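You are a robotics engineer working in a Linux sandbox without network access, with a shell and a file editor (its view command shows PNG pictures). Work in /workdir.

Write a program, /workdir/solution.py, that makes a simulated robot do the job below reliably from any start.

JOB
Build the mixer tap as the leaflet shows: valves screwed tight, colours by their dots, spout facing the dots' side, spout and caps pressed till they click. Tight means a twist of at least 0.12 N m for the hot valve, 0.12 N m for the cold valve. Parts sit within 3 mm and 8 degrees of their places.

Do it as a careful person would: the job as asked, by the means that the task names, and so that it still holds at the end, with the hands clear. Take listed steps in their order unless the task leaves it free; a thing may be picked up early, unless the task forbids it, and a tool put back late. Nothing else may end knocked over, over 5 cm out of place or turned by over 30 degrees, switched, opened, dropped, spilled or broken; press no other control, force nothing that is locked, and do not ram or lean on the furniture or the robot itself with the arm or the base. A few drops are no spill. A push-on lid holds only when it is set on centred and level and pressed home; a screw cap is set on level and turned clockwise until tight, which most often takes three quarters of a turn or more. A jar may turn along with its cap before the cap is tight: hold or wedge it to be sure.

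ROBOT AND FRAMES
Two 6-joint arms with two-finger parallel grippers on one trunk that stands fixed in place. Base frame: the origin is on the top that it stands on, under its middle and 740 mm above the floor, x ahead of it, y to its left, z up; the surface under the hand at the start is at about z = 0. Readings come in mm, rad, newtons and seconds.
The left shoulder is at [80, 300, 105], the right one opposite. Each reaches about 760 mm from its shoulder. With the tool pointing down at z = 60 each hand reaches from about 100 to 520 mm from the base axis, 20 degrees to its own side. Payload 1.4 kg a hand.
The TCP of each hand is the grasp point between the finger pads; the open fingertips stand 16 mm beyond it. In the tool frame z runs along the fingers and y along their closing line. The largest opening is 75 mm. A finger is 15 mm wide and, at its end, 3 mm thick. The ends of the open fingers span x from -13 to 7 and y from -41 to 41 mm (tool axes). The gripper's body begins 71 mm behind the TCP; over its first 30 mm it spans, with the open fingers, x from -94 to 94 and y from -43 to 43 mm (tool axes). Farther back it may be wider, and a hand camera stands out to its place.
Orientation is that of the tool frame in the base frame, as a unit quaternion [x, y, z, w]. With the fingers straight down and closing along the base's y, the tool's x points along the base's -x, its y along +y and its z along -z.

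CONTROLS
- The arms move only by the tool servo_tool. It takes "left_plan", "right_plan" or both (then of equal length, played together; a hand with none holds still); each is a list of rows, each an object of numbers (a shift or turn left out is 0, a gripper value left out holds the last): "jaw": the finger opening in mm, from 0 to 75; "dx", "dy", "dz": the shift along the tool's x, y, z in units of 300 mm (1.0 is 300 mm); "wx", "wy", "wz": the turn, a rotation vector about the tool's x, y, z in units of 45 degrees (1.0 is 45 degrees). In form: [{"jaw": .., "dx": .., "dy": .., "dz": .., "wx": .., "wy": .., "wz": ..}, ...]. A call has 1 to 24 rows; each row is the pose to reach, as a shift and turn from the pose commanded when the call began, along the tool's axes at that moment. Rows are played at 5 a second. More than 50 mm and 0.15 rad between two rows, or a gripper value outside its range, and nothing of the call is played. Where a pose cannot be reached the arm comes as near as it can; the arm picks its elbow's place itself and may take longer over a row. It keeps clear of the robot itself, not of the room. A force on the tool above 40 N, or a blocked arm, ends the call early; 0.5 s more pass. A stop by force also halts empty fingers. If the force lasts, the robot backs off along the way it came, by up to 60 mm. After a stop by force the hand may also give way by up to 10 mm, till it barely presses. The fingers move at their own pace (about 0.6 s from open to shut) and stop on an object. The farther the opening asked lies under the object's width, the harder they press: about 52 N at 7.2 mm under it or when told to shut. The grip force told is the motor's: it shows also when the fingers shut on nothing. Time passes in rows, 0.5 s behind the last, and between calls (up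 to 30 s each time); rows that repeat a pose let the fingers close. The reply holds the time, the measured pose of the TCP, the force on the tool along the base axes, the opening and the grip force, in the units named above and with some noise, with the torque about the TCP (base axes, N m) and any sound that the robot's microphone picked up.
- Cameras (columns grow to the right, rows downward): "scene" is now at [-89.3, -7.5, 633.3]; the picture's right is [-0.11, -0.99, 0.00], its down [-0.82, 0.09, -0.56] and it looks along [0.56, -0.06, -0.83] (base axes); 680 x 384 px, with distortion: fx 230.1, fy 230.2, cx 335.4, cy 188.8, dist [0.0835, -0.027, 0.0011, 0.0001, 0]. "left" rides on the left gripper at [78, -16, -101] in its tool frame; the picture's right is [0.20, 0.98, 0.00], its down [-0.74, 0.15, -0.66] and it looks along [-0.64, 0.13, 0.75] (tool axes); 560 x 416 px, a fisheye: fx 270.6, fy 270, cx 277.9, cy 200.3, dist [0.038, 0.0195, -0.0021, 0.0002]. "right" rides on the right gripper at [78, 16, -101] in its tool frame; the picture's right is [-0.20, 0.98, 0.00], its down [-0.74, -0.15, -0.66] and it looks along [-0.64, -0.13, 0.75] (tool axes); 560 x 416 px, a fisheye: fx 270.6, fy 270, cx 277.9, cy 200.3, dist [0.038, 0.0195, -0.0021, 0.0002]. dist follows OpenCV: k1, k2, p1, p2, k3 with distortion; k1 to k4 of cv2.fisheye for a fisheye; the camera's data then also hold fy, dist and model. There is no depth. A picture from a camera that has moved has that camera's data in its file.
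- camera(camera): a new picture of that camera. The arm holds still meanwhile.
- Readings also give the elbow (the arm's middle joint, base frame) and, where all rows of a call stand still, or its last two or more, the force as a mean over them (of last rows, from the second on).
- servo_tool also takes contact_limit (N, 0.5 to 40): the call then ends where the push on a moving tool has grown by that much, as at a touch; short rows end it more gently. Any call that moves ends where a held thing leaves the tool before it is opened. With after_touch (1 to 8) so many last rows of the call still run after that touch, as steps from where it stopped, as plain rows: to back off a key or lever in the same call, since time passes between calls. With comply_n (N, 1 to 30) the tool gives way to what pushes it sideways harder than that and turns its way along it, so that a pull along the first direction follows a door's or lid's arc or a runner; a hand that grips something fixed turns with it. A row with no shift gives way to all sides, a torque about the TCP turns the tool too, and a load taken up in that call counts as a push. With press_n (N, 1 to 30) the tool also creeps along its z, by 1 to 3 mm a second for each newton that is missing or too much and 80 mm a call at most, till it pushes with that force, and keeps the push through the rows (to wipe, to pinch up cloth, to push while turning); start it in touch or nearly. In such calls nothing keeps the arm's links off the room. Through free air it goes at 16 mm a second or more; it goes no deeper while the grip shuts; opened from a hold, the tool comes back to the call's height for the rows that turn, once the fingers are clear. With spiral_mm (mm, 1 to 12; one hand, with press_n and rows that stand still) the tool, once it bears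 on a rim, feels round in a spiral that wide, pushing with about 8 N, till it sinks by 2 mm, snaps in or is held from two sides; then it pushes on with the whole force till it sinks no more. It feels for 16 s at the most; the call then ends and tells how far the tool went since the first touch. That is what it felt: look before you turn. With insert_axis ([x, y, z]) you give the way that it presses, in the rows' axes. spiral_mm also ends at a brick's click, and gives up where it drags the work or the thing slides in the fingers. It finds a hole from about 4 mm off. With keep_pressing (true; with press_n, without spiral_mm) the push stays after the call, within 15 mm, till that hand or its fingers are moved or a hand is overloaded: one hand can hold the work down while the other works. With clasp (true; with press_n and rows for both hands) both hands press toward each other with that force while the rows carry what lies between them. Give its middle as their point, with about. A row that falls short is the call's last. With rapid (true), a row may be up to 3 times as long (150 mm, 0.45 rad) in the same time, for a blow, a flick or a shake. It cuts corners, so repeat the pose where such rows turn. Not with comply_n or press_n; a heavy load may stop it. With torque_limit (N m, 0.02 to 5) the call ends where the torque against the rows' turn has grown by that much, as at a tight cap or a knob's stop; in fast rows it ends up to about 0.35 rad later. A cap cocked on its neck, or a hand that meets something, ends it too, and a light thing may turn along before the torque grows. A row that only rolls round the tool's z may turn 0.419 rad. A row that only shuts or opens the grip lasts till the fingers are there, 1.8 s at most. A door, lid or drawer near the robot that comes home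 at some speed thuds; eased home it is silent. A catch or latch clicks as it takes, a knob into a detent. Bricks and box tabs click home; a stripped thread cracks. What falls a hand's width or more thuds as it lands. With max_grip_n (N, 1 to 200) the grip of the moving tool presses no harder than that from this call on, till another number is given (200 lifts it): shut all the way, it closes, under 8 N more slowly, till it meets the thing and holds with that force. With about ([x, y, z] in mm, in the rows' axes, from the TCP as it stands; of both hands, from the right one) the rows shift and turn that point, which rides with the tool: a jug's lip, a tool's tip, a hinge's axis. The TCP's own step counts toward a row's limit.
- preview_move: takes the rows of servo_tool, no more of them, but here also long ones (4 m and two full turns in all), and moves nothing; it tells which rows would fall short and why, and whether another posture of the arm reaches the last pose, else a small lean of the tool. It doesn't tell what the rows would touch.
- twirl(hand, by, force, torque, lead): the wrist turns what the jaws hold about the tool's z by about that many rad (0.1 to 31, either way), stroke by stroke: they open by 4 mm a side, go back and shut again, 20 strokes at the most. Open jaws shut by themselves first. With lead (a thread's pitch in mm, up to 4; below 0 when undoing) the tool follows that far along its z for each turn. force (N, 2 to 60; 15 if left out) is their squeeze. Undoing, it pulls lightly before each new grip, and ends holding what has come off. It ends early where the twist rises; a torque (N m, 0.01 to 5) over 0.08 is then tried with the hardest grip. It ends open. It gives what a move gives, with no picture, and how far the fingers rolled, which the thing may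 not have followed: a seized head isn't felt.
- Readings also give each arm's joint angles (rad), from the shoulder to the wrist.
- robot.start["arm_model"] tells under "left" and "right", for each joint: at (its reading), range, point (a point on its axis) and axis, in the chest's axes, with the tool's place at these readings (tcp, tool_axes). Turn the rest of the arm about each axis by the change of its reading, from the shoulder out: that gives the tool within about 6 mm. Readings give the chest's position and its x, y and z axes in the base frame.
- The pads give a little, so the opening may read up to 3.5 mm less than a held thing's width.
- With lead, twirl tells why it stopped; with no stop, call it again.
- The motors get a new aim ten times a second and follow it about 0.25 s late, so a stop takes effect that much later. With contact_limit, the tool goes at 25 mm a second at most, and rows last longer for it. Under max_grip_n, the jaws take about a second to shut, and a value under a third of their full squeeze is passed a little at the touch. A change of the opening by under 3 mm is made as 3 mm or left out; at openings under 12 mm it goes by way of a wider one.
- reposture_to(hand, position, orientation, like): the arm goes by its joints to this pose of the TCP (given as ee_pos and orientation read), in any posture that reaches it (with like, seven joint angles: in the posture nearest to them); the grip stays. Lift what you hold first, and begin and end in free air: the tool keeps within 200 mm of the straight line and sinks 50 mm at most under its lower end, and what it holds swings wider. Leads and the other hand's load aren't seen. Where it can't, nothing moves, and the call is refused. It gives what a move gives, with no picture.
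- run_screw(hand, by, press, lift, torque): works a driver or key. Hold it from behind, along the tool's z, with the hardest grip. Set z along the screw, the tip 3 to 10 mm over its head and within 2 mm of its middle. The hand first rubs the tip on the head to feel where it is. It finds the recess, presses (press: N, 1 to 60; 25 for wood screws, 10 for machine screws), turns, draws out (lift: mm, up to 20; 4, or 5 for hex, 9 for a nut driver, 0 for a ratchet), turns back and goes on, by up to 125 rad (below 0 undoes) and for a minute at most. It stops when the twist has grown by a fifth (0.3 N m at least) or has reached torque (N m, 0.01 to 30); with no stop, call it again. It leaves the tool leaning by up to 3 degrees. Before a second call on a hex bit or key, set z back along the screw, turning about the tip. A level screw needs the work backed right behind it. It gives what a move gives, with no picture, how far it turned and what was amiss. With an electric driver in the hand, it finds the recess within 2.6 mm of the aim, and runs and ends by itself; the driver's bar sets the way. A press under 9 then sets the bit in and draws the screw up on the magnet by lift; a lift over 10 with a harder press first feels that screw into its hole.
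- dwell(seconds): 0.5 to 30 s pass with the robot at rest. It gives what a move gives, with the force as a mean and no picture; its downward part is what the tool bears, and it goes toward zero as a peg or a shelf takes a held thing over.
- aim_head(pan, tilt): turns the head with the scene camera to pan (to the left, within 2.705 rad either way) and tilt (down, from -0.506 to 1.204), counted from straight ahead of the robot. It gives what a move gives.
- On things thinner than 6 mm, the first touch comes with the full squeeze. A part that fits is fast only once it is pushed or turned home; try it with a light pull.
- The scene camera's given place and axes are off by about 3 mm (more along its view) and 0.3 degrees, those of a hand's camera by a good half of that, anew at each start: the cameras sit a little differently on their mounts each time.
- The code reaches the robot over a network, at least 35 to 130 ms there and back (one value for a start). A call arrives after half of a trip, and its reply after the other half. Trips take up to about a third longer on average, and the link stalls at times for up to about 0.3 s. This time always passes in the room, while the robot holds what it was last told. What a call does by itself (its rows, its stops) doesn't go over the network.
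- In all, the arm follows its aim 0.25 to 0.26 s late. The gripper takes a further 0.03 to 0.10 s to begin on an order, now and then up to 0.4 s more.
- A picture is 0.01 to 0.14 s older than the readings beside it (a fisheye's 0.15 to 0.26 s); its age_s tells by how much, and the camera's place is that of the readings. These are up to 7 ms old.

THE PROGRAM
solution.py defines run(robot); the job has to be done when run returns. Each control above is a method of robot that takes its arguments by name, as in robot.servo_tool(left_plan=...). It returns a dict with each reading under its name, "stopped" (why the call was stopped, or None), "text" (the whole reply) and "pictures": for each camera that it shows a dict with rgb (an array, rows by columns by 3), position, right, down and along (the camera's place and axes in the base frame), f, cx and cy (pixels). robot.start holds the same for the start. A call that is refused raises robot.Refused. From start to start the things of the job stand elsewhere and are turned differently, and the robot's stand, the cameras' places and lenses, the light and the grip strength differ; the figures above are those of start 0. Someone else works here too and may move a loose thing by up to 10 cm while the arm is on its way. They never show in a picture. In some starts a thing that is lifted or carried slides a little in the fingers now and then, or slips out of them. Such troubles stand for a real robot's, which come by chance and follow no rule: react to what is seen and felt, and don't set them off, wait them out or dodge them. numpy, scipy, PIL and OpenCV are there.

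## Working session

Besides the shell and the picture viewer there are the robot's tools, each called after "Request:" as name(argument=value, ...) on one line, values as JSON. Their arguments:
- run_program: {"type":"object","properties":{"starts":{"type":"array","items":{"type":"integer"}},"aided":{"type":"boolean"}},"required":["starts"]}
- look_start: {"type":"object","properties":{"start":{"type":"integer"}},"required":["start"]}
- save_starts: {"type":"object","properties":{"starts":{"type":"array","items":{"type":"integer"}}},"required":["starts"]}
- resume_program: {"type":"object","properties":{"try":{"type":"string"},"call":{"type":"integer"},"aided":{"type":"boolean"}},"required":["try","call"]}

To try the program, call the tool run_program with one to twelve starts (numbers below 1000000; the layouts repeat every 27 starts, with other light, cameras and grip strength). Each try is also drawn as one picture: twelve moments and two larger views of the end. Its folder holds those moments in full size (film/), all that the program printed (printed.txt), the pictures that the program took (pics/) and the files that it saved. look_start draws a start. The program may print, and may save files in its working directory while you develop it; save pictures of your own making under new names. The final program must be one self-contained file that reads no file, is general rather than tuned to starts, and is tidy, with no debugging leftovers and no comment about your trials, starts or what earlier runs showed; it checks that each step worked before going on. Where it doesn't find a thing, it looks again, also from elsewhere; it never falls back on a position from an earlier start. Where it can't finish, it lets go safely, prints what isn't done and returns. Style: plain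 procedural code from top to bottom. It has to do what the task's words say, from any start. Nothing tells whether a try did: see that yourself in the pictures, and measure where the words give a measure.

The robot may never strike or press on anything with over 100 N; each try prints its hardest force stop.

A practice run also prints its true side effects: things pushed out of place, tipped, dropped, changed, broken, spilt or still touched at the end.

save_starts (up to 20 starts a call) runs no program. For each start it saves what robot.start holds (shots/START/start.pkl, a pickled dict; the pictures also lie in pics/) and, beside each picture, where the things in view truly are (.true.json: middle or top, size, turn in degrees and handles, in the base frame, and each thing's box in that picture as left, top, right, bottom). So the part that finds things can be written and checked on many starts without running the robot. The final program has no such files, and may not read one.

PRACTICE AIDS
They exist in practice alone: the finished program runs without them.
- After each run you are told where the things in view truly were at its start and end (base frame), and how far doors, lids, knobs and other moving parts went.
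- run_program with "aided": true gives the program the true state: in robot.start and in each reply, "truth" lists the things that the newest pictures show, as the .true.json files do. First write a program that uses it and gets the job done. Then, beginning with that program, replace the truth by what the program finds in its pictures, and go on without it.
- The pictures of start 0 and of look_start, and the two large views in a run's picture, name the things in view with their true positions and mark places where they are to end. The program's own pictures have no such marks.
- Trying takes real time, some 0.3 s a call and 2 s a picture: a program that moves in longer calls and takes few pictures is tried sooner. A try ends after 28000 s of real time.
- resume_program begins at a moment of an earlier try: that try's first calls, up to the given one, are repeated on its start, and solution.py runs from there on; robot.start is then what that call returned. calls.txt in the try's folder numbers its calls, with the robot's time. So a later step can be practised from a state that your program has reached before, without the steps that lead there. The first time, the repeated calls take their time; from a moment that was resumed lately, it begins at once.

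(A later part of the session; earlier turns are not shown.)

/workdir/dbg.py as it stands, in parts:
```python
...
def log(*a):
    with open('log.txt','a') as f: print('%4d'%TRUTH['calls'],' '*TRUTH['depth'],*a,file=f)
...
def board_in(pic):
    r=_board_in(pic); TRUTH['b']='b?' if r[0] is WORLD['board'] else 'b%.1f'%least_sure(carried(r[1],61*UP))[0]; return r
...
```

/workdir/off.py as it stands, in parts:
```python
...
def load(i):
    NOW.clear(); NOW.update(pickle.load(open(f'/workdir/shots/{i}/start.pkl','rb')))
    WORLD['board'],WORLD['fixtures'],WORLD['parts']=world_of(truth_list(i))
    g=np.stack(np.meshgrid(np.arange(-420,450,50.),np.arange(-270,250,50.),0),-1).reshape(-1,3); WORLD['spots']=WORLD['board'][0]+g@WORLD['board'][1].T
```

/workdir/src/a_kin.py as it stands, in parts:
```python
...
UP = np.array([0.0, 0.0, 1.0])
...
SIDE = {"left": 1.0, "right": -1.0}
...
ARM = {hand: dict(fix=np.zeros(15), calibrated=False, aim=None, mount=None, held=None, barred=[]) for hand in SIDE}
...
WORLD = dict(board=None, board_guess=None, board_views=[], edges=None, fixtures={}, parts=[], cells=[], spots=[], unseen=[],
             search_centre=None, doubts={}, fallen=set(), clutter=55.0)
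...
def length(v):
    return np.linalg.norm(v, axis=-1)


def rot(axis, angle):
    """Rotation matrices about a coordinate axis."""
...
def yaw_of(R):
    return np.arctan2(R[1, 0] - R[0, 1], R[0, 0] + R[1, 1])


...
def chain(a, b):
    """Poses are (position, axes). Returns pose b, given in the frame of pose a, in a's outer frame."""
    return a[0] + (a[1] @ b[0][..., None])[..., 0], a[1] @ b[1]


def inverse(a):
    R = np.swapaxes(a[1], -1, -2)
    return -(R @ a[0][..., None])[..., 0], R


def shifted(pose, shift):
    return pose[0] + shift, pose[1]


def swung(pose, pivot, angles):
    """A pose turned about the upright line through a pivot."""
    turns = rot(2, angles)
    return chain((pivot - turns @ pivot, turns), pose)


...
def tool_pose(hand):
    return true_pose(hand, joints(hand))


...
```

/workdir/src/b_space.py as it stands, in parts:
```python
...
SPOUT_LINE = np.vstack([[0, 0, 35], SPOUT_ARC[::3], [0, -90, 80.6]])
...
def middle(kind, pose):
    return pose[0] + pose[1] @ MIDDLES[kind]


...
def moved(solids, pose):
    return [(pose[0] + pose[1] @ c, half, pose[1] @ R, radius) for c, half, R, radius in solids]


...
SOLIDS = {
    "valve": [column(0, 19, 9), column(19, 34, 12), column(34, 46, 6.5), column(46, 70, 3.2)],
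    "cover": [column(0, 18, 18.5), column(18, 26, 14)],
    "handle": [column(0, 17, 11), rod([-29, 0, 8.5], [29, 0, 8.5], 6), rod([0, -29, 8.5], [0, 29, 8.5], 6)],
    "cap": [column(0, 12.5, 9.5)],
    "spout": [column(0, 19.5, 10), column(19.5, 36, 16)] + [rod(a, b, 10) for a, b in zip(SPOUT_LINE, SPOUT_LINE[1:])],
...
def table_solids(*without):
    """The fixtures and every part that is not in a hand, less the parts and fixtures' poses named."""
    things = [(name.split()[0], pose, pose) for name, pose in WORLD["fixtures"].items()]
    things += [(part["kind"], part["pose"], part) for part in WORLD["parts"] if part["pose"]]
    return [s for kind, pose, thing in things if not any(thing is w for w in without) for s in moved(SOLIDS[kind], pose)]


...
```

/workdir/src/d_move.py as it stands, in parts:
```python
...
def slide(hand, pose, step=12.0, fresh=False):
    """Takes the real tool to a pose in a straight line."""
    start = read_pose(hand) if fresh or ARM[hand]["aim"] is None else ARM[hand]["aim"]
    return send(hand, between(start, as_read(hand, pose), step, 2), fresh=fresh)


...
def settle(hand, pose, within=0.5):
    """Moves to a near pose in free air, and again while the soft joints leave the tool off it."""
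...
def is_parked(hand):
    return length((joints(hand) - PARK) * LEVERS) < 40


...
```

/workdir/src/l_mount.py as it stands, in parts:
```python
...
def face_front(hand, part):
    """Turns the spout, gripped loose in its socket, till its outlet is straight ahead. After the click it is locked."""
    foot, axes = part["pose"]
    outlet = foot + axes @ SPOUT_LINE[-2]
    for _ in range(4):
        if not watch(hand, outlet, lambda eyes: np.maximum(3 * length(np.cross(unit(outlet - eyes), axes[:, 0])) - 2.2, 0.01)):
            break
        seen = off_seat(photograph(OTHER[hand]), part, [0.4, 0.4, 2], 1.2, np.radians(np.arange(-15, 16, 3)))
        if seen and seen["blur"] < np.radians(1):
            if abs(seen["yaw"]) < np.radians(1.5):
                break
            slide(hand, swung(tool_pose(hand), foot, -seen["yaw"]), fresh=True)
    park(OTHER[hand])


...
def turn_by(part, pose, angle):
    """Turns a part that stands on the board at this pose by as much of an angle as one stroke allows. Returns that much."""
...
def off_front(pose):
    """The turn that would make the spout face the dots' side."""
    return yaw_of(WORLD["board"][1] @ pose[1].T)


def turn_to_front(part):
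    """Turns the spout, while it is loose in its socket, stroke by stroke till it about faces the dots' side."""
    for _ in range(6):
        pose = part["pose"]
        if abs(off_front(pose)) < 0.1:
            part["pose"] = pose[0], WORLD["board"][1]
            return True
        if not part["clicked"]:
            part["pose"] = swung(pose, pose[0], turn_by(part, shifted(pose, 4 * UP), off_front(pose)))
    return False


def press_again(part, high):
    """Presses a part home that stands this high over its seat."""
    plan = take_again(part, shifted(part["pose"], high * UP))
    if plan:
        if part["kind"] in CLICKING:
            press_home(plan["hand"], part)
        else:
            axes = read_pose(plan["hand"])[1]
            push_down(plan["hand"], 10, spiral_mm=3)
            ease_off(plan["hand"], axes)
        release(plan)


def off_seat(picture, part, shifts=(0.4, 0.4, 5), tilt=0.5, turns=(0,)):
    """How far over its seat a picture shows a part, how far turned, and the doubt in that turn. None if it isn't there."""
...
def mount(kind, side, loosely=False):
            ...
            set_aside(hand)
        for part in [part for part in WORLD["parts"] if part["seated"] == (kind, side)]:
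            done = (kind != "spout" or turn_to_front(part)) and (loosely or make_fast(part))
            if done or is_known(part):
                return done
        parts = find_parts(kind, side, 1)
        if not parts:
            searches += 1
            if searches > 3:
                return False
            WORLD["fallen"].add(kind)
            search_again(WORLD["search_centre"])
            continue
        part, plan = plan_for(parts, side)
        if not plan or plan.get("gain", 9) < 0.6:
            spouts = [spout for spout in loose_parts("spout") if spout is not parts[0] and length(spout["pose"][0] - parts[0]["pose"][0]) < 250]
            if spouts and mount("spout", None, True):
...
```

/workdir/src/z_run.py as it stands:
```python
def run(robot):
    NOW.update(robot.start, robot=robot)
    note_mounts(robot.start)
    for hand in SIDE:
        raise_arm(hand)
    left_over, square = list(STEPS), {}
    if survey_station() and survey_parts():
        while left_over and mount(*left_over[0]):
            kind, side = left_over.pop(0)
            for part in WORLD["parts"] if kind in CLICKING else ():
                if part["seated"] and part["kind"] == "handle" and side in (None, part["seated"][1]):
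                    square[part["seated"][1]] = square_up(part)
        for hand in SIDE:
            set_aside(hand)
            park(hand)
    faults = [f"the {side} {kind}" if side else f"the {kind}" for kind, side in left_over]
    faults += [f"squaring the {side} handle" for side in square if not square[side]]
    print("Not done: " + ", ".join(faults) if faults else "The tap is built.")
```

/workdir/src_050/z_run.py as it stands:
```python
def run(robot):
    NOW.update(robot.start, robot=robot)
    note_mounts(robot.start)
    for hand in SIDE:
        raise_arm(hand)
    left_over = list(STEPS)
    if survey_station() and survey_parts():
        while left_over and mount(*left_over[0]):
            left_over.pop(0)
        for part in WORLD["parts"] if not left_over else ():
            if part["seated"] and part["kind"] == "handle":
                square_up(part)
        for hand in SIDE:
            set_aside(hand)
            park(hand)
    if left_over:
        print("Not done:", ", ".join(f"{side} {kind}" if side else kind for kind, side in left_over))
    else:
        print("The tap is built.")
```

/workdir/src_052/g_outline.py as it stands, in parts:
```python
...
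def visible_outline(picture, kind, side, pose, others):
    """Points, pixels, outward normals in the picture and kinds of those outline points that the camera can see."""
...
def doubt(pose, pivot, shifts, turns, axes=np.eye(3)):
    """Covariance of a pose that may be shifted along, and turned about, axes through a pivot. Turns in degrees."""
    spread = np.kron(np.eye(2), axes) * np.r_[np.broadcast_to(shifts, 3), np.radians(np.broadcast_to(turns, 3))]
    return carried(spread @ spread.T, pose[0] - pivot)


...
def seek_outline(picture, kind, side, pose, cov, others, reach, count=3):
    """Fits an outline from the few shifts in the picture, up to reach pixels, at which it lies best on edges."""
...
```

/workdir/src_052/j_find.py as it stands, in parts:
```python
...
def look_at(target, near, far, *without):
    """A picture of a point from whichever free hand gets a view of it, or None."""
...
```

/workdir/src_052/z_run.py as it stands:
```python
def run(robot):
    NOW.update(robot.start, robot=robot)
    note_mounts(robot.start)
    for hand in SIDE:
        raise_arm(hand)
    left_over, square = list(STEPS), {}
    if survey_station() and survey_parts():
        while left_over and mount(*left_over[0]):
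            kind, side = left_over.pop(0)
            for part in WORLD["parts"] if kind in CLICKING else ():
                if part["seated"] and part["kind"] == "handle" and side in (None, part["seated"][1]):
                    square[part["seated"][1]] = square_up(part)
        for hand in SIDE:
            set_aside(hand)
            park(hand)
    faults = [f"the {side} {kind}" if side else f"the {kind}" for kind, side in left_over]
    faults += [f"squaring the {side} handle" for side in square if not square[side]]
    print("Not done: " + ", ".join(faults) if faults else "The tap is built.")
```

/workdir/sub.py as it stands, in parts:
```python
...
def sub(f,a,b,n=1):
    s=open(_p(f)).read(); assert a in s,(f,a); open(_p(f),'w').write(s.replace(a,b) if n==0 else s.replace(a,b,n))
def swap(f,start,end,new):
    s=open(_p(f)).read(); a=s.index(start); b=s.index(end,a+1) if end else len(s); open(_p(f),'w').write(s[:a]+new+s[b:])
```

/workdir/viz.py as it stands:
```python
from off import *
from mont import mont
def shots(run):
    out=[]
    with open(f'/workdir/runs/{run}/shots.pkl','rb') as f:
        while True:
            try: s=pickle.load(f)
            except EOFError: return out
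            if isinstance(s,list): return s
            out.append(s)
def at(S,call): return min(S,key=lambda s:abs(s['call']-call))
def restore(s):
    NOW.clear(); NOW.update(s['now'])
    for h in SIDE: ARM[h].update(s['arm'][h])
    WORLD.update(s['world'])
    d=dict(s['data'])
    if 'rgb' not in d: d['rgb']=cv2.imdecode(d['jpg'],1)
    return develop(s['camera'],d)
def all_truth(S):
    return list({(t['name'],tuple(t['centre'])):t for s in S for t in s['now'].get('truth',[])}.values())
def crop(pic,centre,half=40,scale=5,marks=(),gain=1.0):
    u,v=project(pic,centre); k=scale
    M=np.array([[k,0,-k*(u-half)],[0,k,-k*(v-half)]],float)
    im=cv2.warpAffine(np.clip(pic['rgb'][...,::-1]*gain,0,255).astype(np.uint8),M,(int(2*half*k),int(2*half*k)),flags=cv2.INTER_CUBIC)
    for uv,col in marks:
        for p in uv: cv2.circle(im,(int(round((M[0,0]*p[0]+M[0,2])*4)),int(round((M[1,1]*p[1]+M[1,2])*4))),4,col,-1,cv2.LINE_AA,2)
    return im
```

```bash
cd /workdir; cat mont.py; cat > s3.py <<'E'
from viz import *
D=pickle.load(open('sp_set.pkl','rb')); ims=[]
for a in sys.argv[1:]:
    r,c=a.split(':'); run,s,t=[d for d in D if d[0].endswith(r) and d[1]['call']==int(c)][0]
    pic=restore(s); c=np.array(t['centre']); half=270*105/length(c-pic['eye']); k=150/half
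    ims.append(crop(pic,c,half,k)[:299,:299]); 
    st=pic['stuff']; p2=dict(pic,rgb=255*np.dstack([st['brass'],st['paper'],np.maximum(st['table'],st['wood'])*0.6])*(0.4+0.6*(pic['open'][...,None]>0)))
    ims.append(crop(p2,c,half,k)[:299,:299])
n=4; ims+= [0*ims[0]]*(-len(ims)%n)
cv2.imwrite('v/a.png',np.vstack([np.hstack(ims[i:i+n]) for i in range(0,len(ims),n)]))
E
python3 s3.py 053_start3:213 053_start3:239 052_start0:654 052_start0:684 053_start16:104 053_start22:162
```

```text
import sys, cv2, numpy as np
def mont(files, cols, out, scale=1.0, labels=None):
    ims=[cv2.imread(f) if isinstance(f,str) else f for f in files]
    ims=[cv2.resize(i,None,fx=scale,fy=scale,interpolation=cv2.INTER_CUBIC if scale>1 else cv2.INTER_AREA) for i in ims]
    h=max(i.shape[0] for i in ims); w=max(i.shape[1] for i in ims)
    rows=(len(ims)+cols-1)//cols
    M=np.zeros((rows*h,cols*w,3),np.uint8)
    for k,i in enumerate(ims):
        r,c=divmod(k,cols); M[r*h:r*h+i.shape[0],c*w:c*w+i.shape[1]]=i
        if labels: cv2.putText(M,str(labels[k]),(c*w+4,r*h+16),cv2.FONT_HERSHEY_SIMPLEX,0.55,(0,255,255),1)
    cv2.imwrite(out,M)
if __name__=='__main__':
    mont(sys.argv[4:],int(sys.argv[1]),sys.argv[3],float(sys.argv[2]),[f.split('/')[-1] for f in sys.argv[4:]])
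```

View /workdir/v/a.png

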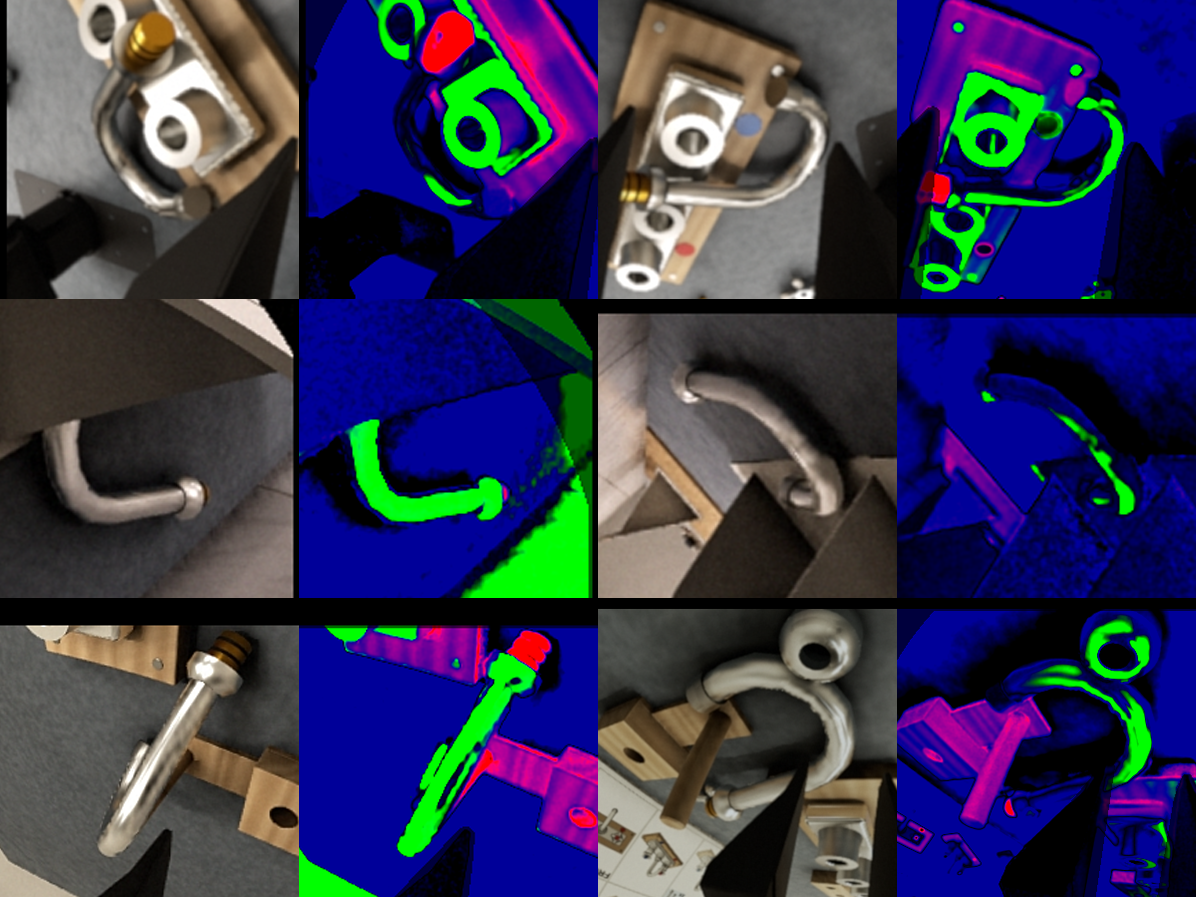

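```bash
cd /workdir; cat > s4.py <<'E'
from viz import *
import re
for run in sorted(glob.glob('runs/05[23]_*')):
    calls=[int(l[:4]) for l in open(run+'/log.txt') if 'off_seat pic' in l and 'spout' in l and '1.20' in l]
    if not calls: continue
    S=shots(run[5:])
    for c in calls:
        s=at(S,c); pic=restore(s); t=[t for t in s['now']['truth'] if t['name']=='spout'][0]
        part=dict(kind='spout',side=None,pose=chain(WORLD['board'],(43*UP,np.eye(3))))
        for p in WORLD['parts']:
            if p['kind']=='spout' and p['pose']: part=p
        held=[h for h in SIDE if ARM[h]['held']]
        line='%s %d true %.0f t%d z%d %s:'%(run[5:],c,(t['yaw']-57.3*yaw_of(WORLD['board'][1])+180)%360-180,t['tilt'],t['centre'][2],'held' if held else '')
        for sh,tl in (([0.4,0.4,2],1.2),([0.7,0.7,2],2.5)):
            r=off_seat(pic,part,sh,tl,np.radians(np.arange(-15,16,3)))
            line+='  %5.1f±%.1f'%(57.3*r['yaw'],57.3*r['blur']) if r else '  None'
        print(line,flush=True)
E
python3 s4.py
```

```text
052_start1 865 true 0 t1 z127 held:    0.9±0.2    0.9±0.2
052_start10 881 true -0 t1 z126 held:    1.6±0.2    1.7±0.2
052_start10 884 true -1 t1 z126 held:   -1.3±0.2   -1.2±0.2
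052_start11 643 true -0 t0 z127 held:    0.1±0.2    0.1±0.2
052_start12 687 true 1 t0 z126 held:    5.9±1.5    4.4±1.6
052_start12 689 true 1 t0 z125 held:   -0.3±1.0   -0.1±1.1
052_start12 691 true 1 t0 z125 held:   10.4±2.6    1.3±1.9
052_start12 693 true 1 t0 z125 held:    1.0±1.5    1.5±1.6
052_start13 837 true 0 t1 z125 held:    0.1±0.3   -0.1±0.3
052_start2 831 true -0 t0 z126 held:    0.0±0.2   -0.1±0.2
052_start4 722 true -0 t2 z124 held:   -1.0±0.2   -0.9±0.2
052_start43 866 true 0 t1 z127 held:   -0.3±0.2   -0.4±0.2
052_start6 739 true 1 t1 z127 held:    0.6±0.2    0.6±0.2
052_start8 698 true -2 t2 z123 :   13.8±0.4   11.6±0.4
052_start8 701 true -16 t2 z123 :  -15.1±0.6  -16.0±0.6
052_start8 704 true -1 t2 z123 :   17.8±0.4   16.5±0.4
052_start8 707 true -18 t2 z123 :  -18.4±0.5    5.5±0.6
053_start0 172 true 1 t1 z127 held:    1.5±0.2    1.5±0.2
053_start1 336 true 8 t2 z123 :    8.3±0.7    8.8±1.1
053_start1 339 true 0 t2 z123 :   -2.4±0.5   -2.5±0.6
053_start1 342 true 2 t2 z123 :    1.7±0.5    1.9±0.5
053_start1 345 true 0 t2 z123 :   -1.2±0.4   -1.3±0.4
053_start12 211 true -1 t2 z123 :    1.6±0.4    0.7±0.4
053_start12 215 true -3 t3 z123 :    2.9±0.6    2.9±0.8
053_start12 218 true -6 t2 z123 :   -6.5±0.4   -3.9±0.4
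053_start12 222 true -1 t2 z143 :   -0.8±0.7   -4.5±0.7
053_start16 185 true -2 t3 z123 :   -1.5±0.5   -1.6±0.5
053_start16 189 true -1 t2 z123 :   -0.3±0.5   -0.5±0.7
053_start19 301 true 3 t1 z124 :    2.3±0.4    2.6±0.4
053_start19 304 true 0 t1 z124 :   -0.8±0.3   -0.7±0.3
053_start22 239 true -1 t2 z123 :   -2.2±0.4   -0.7±0.3
053_start22 242 true 1 t3 z122 :    0.1±0.4    1.5±0.3
053_start24 255 true -0 t3 z123 :    0.0±0.6    0.6±0.5
```

```bash
cd /workdir; cat > s5.py <<'E'
from viz import *
ims=[]
for a in sys.argv[1:]:
    run,c=a.split(':'); s=at(shots(run),int(c)); pic=restore(s)
    part=dict(kind='spout',side=None,pose=chain(WORLD['board'],(43*UP,np.eye(3))))
    for p in WORLD['parts']:
        if p['kind']=='spout' and p['pose']: part=p
    kind, board = 'spout', board_in(pic)[0]
    seat = chain(board, chain(inverse(WORLD["board"]), part["pose"]))
    others = table_solids(part, WORLD["board"]) + moved(SOLIDS["board"], board)
    cov = doubt(seat, seat[0], [0.4,0.4,2], [1.2,1.2, 5])
    fits = [seek_outline(pic, kind, None, (seat[0], rot(2, angle) @ seat[1]), cov, others, 8) for angle in np.radians(np.arange(-15,16,3))]
    print(a,[(round(57.3*yaw_of(f['pose'][1]@seat[1].T)),round(f['merit']),round(f['support']),round(f['support']/f['share'])) for f in fits], (pic['eye']-board[0])@board[1])
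    f=max(fits,key=lambda f:f['merit']); c=middle('spout',seat)+20*UP; half=270*105/length(c-pic['eye'])
    ims.append(crop(pic,c,half,200/half,[(visible_outline(pic,kind,None,f['pose'],others)[1],(0,255,0))])[:399,:399])
n=3; ims+= [0*ims[0]]*(-len(ims)%n)
cv2.imwrite('v/a.png',np.vstack([np.hstack(ims[i:i+n]) for i in range(0,len(ims),n)]))
E
python3 s5.py 052_start8:698 052_start8:704 052_start8:707 053_start12:215 052_start12:687 052_start1:865
```

```text
052_start8:698 [(-15, 31, 59, 77), (-11, 34, 59, 70), (-9, 35, 60, 70), (-6, 30, 51, 59), (-3, 31, 53, 60), (0, 30, 51, 59), (3, 32, 54, 64), (7, 33, 64, 89), (14, 40, 78, 106), (12, 41, 77, 102), (14, 42, 79, 106)] [  -0.4 -271.2  167.5]
052_start8:704 [(-14, 21, 48, 74), (-13, 22, 48, 74), (-12, 22, 48, 74), (-7, 18, 50, 86), (-3, 16, 40, 69), (0, 28, 59, 84), (14, 27, 71, 119), (7, 27, 68, 112), (18, 32, 83, 139), (11, 14, 52, 105), (14, 28, 71, 121)] [ -14.27 -271.52  182.68]
052_start8:707 [(-18, 19, 39, 47), (-13, 8, 27, 45), (-9, 4, 22, 46), (-4, 10, 22, 31), (-4, 9, 26, 45), (0, 8, 20, 32), (3, 6, 23, 47), (6, 14, 33, 52), (8, 11, 30, 52), (7, 15, 35, 53), (15, 0, 22, 60)] [ -11.28 -265.46  176.35]
053_start12:215 [(-13, 17, 37, 54), (-13, 18, 37, 55), (-10, 17, 36, 55), (-6, 19, 35, 43), (-3, 20, 36, 44), (3, 22, 44, 62), (5, 21, 45, 67), (7, 19, 46, 77), (11, 16, 46, 86), (13, 20, 53, 93), (15, 17, 51, 95)] [  -7.59 -258.01  167.14]
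052_start12:687 [(-3, 39, 90, 136), (-3, 41, 91, 137), (-2, 42, 91, 137), (-2, 42, 91, 137), (-2, 43, 91, 137), (-2, 44, 92, 137), (-2, 43, 92, 137), (6, 46, 94, 135), (6, 34, 73, 108), (7, 32, 71, 109), (9, 28, 67, 107)] [-358.97 -152.35  198.37]
052_start1:865 [(-15, 5, 74, 193), (-12, 12, 81, 194), (-10, 5, 71, 185), (-7, 2, 63, 171), (1, 25, 73, 133), (1, 42, 91, 137), (1, 42, 92, 138), (1, 42, 91, 137), (1, 41, 91, 138), (13, -9, 61, 198), (15, 0, 73, 205)] [   7.62 -222.57  200.29]
```

View /workdir/v/a.png

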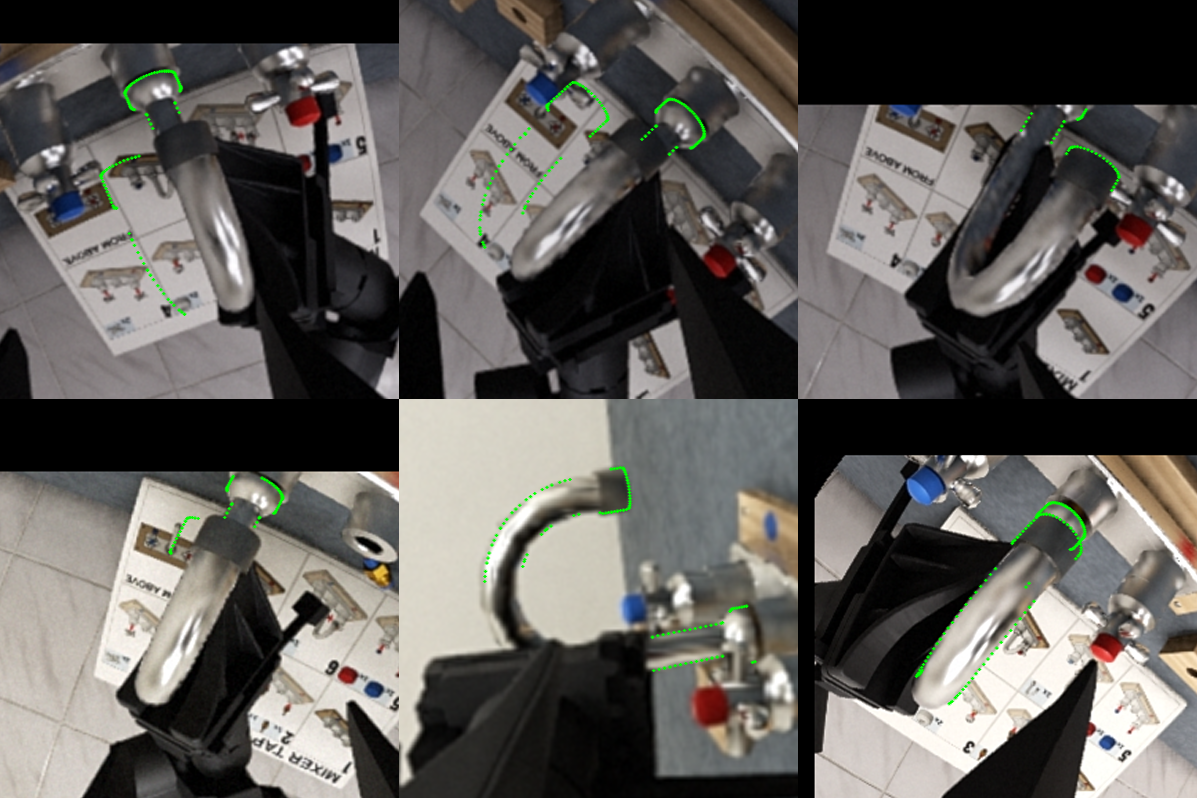

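```bash
cd /workdir; sed -n 110,160p src/e_picture.py; sed -n 75,175p src/b_space.py
```

```text
    return np.median(colours[bare], 0)


def develop(camera, data):
    """A picture with the table's colour turned to (1, 1, 1), and the robot masked out or listed as solids in the way."""
    given = np.array(data["position"], float), turn(turn_vector(np.array([data["right"], data["down"], data["along"]]).T))
    picture = dict(data, camera=camera, eye=given[0], axes=given[1], solids=[])
    rgb = data["rgb"].astype(np.float32)
    picture["open"] = np.zeros(rgb.shape[:2], np.uint8)
    picture["open"][2:-2, 2:-2] = 1
    if camera in SIDE:
        rows, columns = np.indices(rgb.shape[:2])
        picture["open"][np.hypot(columns - data["cx"], rows - data["cy"]) > 292] = 0
        picture["q"] = joints(camera)
        if ARM[camera]["held"]:
            picture["solids"] = moved(hand_solids(camera), tool_pose(camera))
        else:
            cover_tool(picture, camera, chain(given, inverse(ARM[camera]["mount"])), 1.5, 21)
        place_camera(picture)
    for hand in set(SIDE) - {camera}:
        if ARM[hand]["held"]:
            picture["solids"] += arm_solids(hand, joints(hand))
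            continue
        tool, arm = arm_balls(hand, joints(hand))
        links = np.c_[np.vstack([arm_foot(hand) + 30 * UP, arm]), np.r_[45, ARM_RADII]]
        for i in range(len(links) - 1):
            cover_up(picture, links[i:i + 2])
        cover_tool(picture, hand, tool, 10, 99)
    image = cv2.GaussianBlur(rgb / table_colour(picture, rgb), (0, 0), 0.7)
    total = image.sum(2) + 0.35
    warm, red = (image[..., 0] - image[..., 2]) / total, (image[..., 0] - image[..., 1]) / total
    picture.update(image=image, warm=warm, red=red)
    picture["stuff"] = stuff_maps(picture, image.mean(2), warm, red)
    return picture


def photograph(camera):
    return develop(camera, call("camera", camera=camera)["pictures"][camera])


def note_mounts(start):
    for hand in SIDE:
        data = start["pictures"][hand]
        axes = turn(turn_vector(np.array([data["right"], data["down"], data["along"]]).T))
        ARM[hand]["mount"] = np.array([77.7, -16.1 * SIDE[hand], -101.0]), read_pose(hand)[1].T @ axes


                solid([0, 35, 160], [210, 42, 70])],
    "wall": [solid([0, 300, 400], [2000, 300, 600])],
}
# Balls (x, y, z, radius) that fill a part while it is carried.
BALLS = {
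    "valve": np.array([[0, 0, z, r] for z, r in ((6, 9), (14, 9), (26, 12), (40, 7), (52, 5), (65, 5))], float),
    "cover": np.array([[x, y, 11, 11] for x, y in ((8, 0), (-8, 0), (0, 8), (0, -8))] + [[0, 0, 14, 13]], float),
    "handle": np.array([[x, y, 8.5, 8] for x, y in ((0, 0), (22, 0), (-22, 0), (0, 22), (0, -22))], float),
    "cap": np.array([[x, y, 6, 6] for x, y in ((4, 0), (-4, 0), (0, 4), (0, -4))], float),
    "spout": np.array([[0, 0, 9, 10], [0, 0, 26, 16], [0, 0, 55, 11], [0, 0, 80, 11], [0, -90, 85, 12]]
                      + [[*p, 12] for p in SPOUT_LINE[1:-1]], float),
}
POST = [column(0, 35, 50), column(0, 110, 38), rod([-3, 0, 100], [-180, 0, 640], 22)]
HEAD = [column(600, 720, 60, -130)]
FINGER = np.array([(x, r, z, r) for z, r, back, count in (
    (14.5, 1.5, -11, 4), (9, 2, -18, 5), (2, 2.5, -25, 5), (-6, 3.5, -33, 5), (-15, 5, -42, 4), (-26, 7, -54, 4),
    (-38, 10, -74, 4), (-52, 14, -99, 4)) for x in np.linspace(5 - r, back + r, count)])
ARM_RADII = np.array([39.0] * 5 + [37.0] * 5 + [45.0, 37.0, 37.0, 37.0])


def tool_balls(hand, jaw):
    """Balls that fill the fingers, the gripper's body and the camera, in the tool frame."""
    finger, s = FINGER + [0, jaw / 2, 0, 0], SIDE[hand]
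    body = [(x, y, -72, 12) for x in (-90, -65, -37, -9) for y in (-39, -13, 13, 39)]
    body += [(-44, 0, z, 31) for z in (-100, -125, -150, -175)] + [(-86, 0, -95, 18), (85, -17 * s, -105, 18)]
    body += [(85 - d, -17 * s * (1 - d / 130), -105 - 0.15 * d, 7) for d in (22, 36, 50, 64, 78, 92)]
    return np.vstack([finger, finger * [1, -1, 1, 1], body])


def arm_balls(hand, q, fix=None):
    fix = ARM[hand]["fix"] if fix is None else fix
    pose, (shoulder, elbow, wrist, knuckle, link) = forward(hand, q + fix[:6])
    knee = wrist - 245 * (link @ rot(1, -q[..., 3]))[..., 2]
    points = [shoulder + t * (elbow - shoulder) for t in (0.2, 0.4, 0.6, 0.8, 1)]
    points += [knee + t * (wrist - knee) for t in (0, 0.2, 0.4, 0.6, 0.8, 1)]
    points += [wrist + 35 * link[..., 2], knuckle - 55 * link[..., 0], knuckle - 78 * link[..., 0]]
    share = np.linspace(0, 1, len(points))[:, None]
    return shifted(pose, fix[6:9]), np.stack(points, -2) + share * fix[6:9]


def arm_mount(hand):
    return [column(0, 150, 68, *arm_foot(hand)[:2]), solid(arm_foot(hand), [48, 118, 62])]


def hand_solids(hand):
    """The gripper's body and fingers, in the tool frame."""
    return [solid([-46, 0, -122], [54, 60, 74])] + [
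        solid([5 - wide, sign * (opening(hand) / 2 + thick), z], [wide, thick, high]) for sign in (-1, 1)
        for wide, thick, z, high in ((12, 2, 8, 8), (21, 4, -9, 9), (40, 10, -33, 15))]


def arm_solids(hand, q):
    tool, A = arm_balls(hand, q)
    camera = rod([0, 0, -115], [104, -17 * SIDE[hand], -105], 22)
    return ([rod(A[0], A[4], 40), rod(A[5], A[10], 42), rod(A[10], A[13], 45)] + moved(hand_solids(hand) + [camera], tool)
            + [solid(a, [0, 0, 40], radius=40) for a in A[[4, 5, 10, 13]]])


def held_pose(hand):
    return chain(tool_pose(hand), ARM[hand]["held"]["in_hand"])


def held_solids(hands=SIDE):
    return [s for hand in hands if ARM[hand]["held"] for s in moved(SOLIDS[ARM[hand]["held"]["kind"]], held_pose(hand))]


def table_solids(*without):
    """The fixtures and every part that is not in a hand, less the parts and fixtures' poses named."""
    things = [(name.split()[0], pose, pose) for name, pose in WORLD["fixtures"].items()]
    things += [(part["kind"], part["pose"], part) for part in WORLD["parts"] if part["pose"]]
    return [s for kind, pose, thing in things if not any(thing is w for w in without) for s in moved(SOLIDS[kind], pose)]


def obstacles(hand, *without, other=None):
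    """All that an arm has to keep clear of besides the post, with the other arm at these joint readings or where it is."""
    other = joints(OTHER[hand]) if other is None else other
    return table_solids(*without) + arm_mount(OTHER[hand]) + arm_solids(OTHER[hand], other) + held_solids([OTHER[hand]])


def load_balls(kind, in_hand):
    balls = BALLS[kind].copy()
    balls[:, :3] = in_hand[0] + balls[:, :3] @ in_hand[1].T
    return balls


def least_gap(P, radii, solids):
    """For each row of balls, the least gap to the solids near it."""
    gap, low, high = np.full(len(P), 999.0), P.min(1) - 90, P.max(1) + 90
    for shape in solids:
        extent = np.abs(shape[2]) @ (shape[1] + shape[3] * FLAT)
        near = np.nonzero(((low < shape[0] + extent) & (high > shape[0] - extent)).all(1))[0]
        if len(near):
            gap[near] = np.minimum(gap[near], (solid_distance(shape, P[near]) - radii).min(1))
    return gap


def body_gap(hand, tool, radii, arm):
    """The least gap between the balls of a tool and of its arm, the arm's mount and the post."""
    few = np.r_[0, 2 * len(FINGER) - 1, 2 * len(FINGER):2 * len(FINGER) + 16:3, 2 * len(FINGER) + 16:len(radii)]
    return np.min([least_gap(tool, radii, POST + HEAD + arm_mount(hand)), least_gap(arm, ARM_RADII + 20, POST + HEAD),
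                   (length(tool[:, few, None] - arm[:, None, :8]) - radii[few, None] - ARM_RADII[:8]).min((1, 2))], 0)
```

```bash
cd /workdir; cat sub.py; python3 - <<'E'
from sub import *
sub('src/e_picture.py','''        if ARM[hand]["held"]:
            picture["solids"] += arm_solids''','''        if camera in SIDE and not is_parked(hand):
            picture["solids"] += arm_solids''')
sub('src/l_mount.py','''    outlet = foot + axes @ SPOUT_LINE[-2]
    for _ in range(4):''','''    outlet, start = foot + axes @ SPOUT_LINE[-2], tool_pose(hand)
    for _ in range(4):''')
sub('src/l_mount.py','''            if abs(seen["yaw"]) < np.radians(1.5):
                break
            slide(hand, swung(tool_pose(hand), foot, -seen["yaw"]), fresh=True)''','''            if abs(seen["yaw"]) < np.radians(2):
                break
            settle(hand, swung(start, foot, yaw_of(tool_pose(hand)[1] @ start[1].T) - seen["yaw"]), 3)''')
swap('src/l_mount.py','def turn_to_front(','def press_again(','''def turn_to_front(part):
    """Turns the spout, while it is loose in its socket, stroke by stroke till it shows about facing the dots' side."""
    for _ in range(8):
        foot = part["pose"][0]
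        picture = not part["clicked"] and look_at(middle("spout", part["pose"]), 220, 320, part)
        seen = picture and off_seat(picture, part, [0.4, 0.4, 2], 1.5, np.radians(np.arange(-48, 49, 6)))
        if seen and seen["blur"] < np.radians(3):
            part["pose"] = swung(part["pose"], foot, seen["yaw"])
        angle = off_front(part["pose"])
        if abs(angle) < 0.15:
            part["pose"] = foot, WORLD["board"][1]
            return True
        if not part["clicked"]:
            part["pose"] = swung(part["pose"], foot, turn_by(part, shifted(part["pose"], 2 * UP), angle))
    return False


''')
sub('src/l_mount.py','if searches > 3:','if searches > 2:')
E
python3 s4.py | grep -v held; sed -n '/^def view_options/,/^def /p' src/i_calibrate.py
```

```text
def _p(f): return '/workdir/src/'+f+('' if f.endswith('.py') else '.py')
def sub(f,a,b,n=1):
    s=open(_p(f)).read(); assert a in s,(f,a); open(_p(f),'w').write(s.replace(a,b) if n==0 else s.replace(a,b,n))
def swap(f,start,end,new):
    s=open(_p(f)).read(); a=s.index(start); b=s.index(end,a+1) if end else len(s); open(_p(f),'w').write(s[:a]+new+s[b:])
052_start8 698 true -2 t2 z123 :   13.8±0.4   11.6±0.4
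052_start8 701 true -16 t2 z123 :  -15.1±0.6  -16.0±0.6
052_start8 704 true -1 t2 z123 :   17.8±0.4   16.5±0.4
052_start8 707 true -18 t2 z123 :  -18.4±0.5    5.5±0.6
053_start1 336 true 8 t2 z123 :    8.3±0.7    8.8±1.1
053_start1 339 true 0 t2 z123 :   -2.4±0.5   -2.5±0.6
053_start1 342 true 2 t2 z123 :    1.7±0.5    1.9±0.5
053_start1 345 true 0 t2 z123 :   -1.2±0.4   -1.3±0.4
053_start12 211 true -1 t2 z123 :    1.6±0.4    0.7±0.4
053_start12 215 true -3 t3 z123 :    2.9±0.6    2.9±0.8
053_start12 218 true -6 t2 z123 :   -6.5±0.4   -3.9±0.4
053_start12 222 true -1 t2 z143 :   -0.8±0.7   -4.5±0.7
053_start16 185 true -2 t3 z123 :   -1.5±0.5   -1.6±0.5
053_start16 189 true -1 t2 z123 :   -0.3±0.5   -0.5±0.7
053_start19 301 true 3 t1 z124 :    2.3±0.4    2.6±0.4
053_start19 304 true 0 t1 z124 :   -0.8±0.3   -0.7±0.3
053_start22 239 true -1 t2 z123 :   -2.2±0.4   -0.7±0.3
053_start22 242 true 1 t3 z122 :    0.1±0.4    1.5±0.3
053_start24 255 true -0 t3 z123 :    0.0±0.6    0.6±0.5
def view_options(hand, target, near, far, *without, openness=3):
    """Joint readings from which the hand's camera sees a point past the fingers, each with a score."""
    count = 12000
    axes = turn(RANDOM.normal(0, 0.55, (count, 3)) * FLAT) @ tool_axes(RANDOM.uniform(-np.pi, np.pi, count), 0)
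    sight = RANDOM.uniform([-0.52, -0.45, 1], [-0.22, 0.45, 1], (count, 3))
    distance = RANDOM.uniform(near, far, count)
    eye = target - distance[:, None] * (axes @ unit(sight)[..., None])[..., 0]
    q, room = joints_for(hand, (eye - axes @ ARM[hand]["mount"][0], axes))
    score = 2 * unit(eye - target)[:, 2] - distance / 200 - np.abs(sight[:, 1]) - 5
    for barred in ARM[hand]["barred"]:
        room[length((q - barred) * LEVERS) < 45] = 0
    good = np.nonzero((room > 0.04) & (eye[:, 2] > 0.3 * distance))[0][:600]
    if len(good):
        margin, slack = (14, 0.02) if ARM[hand]["calibrated"] else (35, 0.08)
        gaps = clearance(hand, q[good], 75, obstacles(hand), slack=slack)
        score[good] += np.minimum(gaps[:, 1], 40) / 25
        good = good[(gaps > [margin + WORLD["clutter"], margin]).all(1)]
    blocking = obstacles(hand, *without) + POST + arm_mount(hand)[:1]
    spots = target + np.vstack([circle(10, 0, 6), np.zeros(3)])
    shown = np.mean([~hidden(eye[good], np.tile(spot, (len(good), 1)), blocking, 6) for spot in spots], 0)
    return q[good], score[good] + openness * shown


def solve_calibration():Traceback (most recent call last):
  File "<stdin>", line 2, in <module>
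  File "/workdir/sub.py", line 3, in sub
    s=open(_p(f)).read(); assert a in s,(f,a); open(_p(f),'w').write(s.replace(a,b) if n==0 else s.replace(a,b,n))
      ~~~~^^^^^^^
FileNotFoundError: [Errno 2] No such file or directory: '/workdir/src/src/e_picture.py'
```

```bash
cd /workdir; python3 - <<'E'
from sub import *
sub('e_picture','''        if ARM[hand]["held"]:
            picture["solids"] += arm_solids''','''        if camera in SIDE and not is_parked(hand):
            picture["solids"] += arm_solids''')
sub('l_mount','''    outlet = foot + axes @ SPOUT_LINE[-2]
    for _ in range(4):''','''    outlet, start = foot + axes @ SPOUT_LINE[-2], tool_pose(hand)
    for _ in range(4):''')
sub('l_mount','''            if abs(seen["yaw"]) < np.radians(1.5):
                break
            slide(hand, swung(tool_pose(hand), foot, -seen["yaw"]), fresh=True)''','''            if abs(seen["yaw"]) < np.radians(2):
                break
            settle(hand, swung(start, foot, yaw_of(tool_pose(hand)[1] @ start[1].T) - seen["yaw"]), 3)''')
swap('l_mount','def turn_to_front(','def press_again(','''def turn_to_front(part):
    """Turns the spout, while it is loose in its socket, stroke by stroke till it shows about facing the dots' side."""
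    for _ in range(8):
        foot = part["pose"][0]
        picture = not part["clicked"] and look_at(middle("spout", part["pose"]), 220, 320, part)
        seen = picture and off_seat(picture, part, [0.4, 0.4, 2], 1.5, np.radians(np.arange(-48, 49, 6)))
        if seen and seen["blur"] < np.radians(3):
            part["pose"] = swung(part["pose"], foot, seen["yaw"])
        angle = off_front(part["pose"])
        if abs(angle) < 0.1:
            part["pose"] = foot, WORLD["board"][1]
            return True
        if not part["clicked"]:
            part["pose"] = swung(part["pose"], foot, turn_by(part, shifted(part["pose"], 2 * UP), angle))
    return False


''')
sub('l_mount','if searches > 3:','if searches > 2:')
E
python3 s4.py | grep -v held; cat mk.sh; cat mkr.sh
```

```text
052_start8 698 true -2 t2 z123 :   -2.6±0.1   -2.6±0.1
052_start8 701 true -16 t2 z123 :  -15.8±0.2  -15.7±0.2
052_start8 704 true -1 t2 z123 :   -1.8±0.2   -0.8±0.3
052_start8 707 true -18 t2 z123 :  -18.5±0.2  -18.5±0.2
053_start1 336 true 8 t2 z123 :    8.5±0.2    8.5±0.2
053_start1 339 true 0 t2 z123 :   -0.4±0.2   -0.4±0.2
053_start1 342 true 2 t2 z123 :    1.9±0.2    1.8±0.2
053_start1 345 true 0 t2 z123 :    0.6±0.2    0.8±0.2
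053_start12 211 true -1 t2 z123 :    1.1±0.4   -0.1±0.4
053_start12 215 true -3 t3 z123 :   -2.5±0.2   -2.6±0.2
053_start12 218 true -6 t2 z123 :   -6.4±0.2   -4.6±0.2
053_start12 222 true -1 t2 z143 :    1.9±0.3   -1.2±0.2
053_start16 185 true -2 t3 z123 :   -2.8±0.2   -2.9±0.2
053_start16 189 true -1 t2 z123 :   -0.9±0.2   -1.8±0.2
053_start19 301 true 3 t1 z124 :    3.2±0.2    3.2±0.2
053_start19 304 true 0 t1 z124 :    0.2±0.2   -0.5±0.2
053_start22 239 true -1 t2 z123 :   -1.5±0.2    0.4±0.2
053_start22 242 true 1 t3 z122 :    0.1±0.2    1.3±0.2
053_start24 255 true -0 t3 z123 :    0.4±0.3    0.4±0.3
#!/bin/sh
# mk.sh [final | file.py]
cd /workdir
if [ "$1" = final ]; then cat src/*.py > solution.py; else cat src/[a-y]_*.py dbg.py ${1:-src/z_run.py} dbg_end.py > solution.py; fi
python3 -m pyflakes solution.py 2>/dev/null | head; python3 -c "import solution"
#!/bin/sh
# mkr.sh run kind side
cd /workdir; S="'$3'"; [ "$3" = None ] && S=None
cat > r.py <<F
def run(robot):
    left_over = resume(robot,'$1',('$2',$S))
    while left_over and mount(*left_over[0]): left_over.pop(0)
    for part in WORLD['parts']:
        if part['seated'] and part['kind']=='handle': square_up(part)
    for hand in SIDE:
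        set_aside(hand); park(hand)
    print(left_over)
F
./mk.sh r.py; grep " mount $2 $3" runs/$1/log.txt
```

```bash
cd /workdir; ./mk.sh; rm -rf runs/04[0-8]_*/pics runs/04[0-8]_*/shots.pkl; df -h . | tail -1
```

```text
/dev/vda        252G  8.6G   73G  11% /
```

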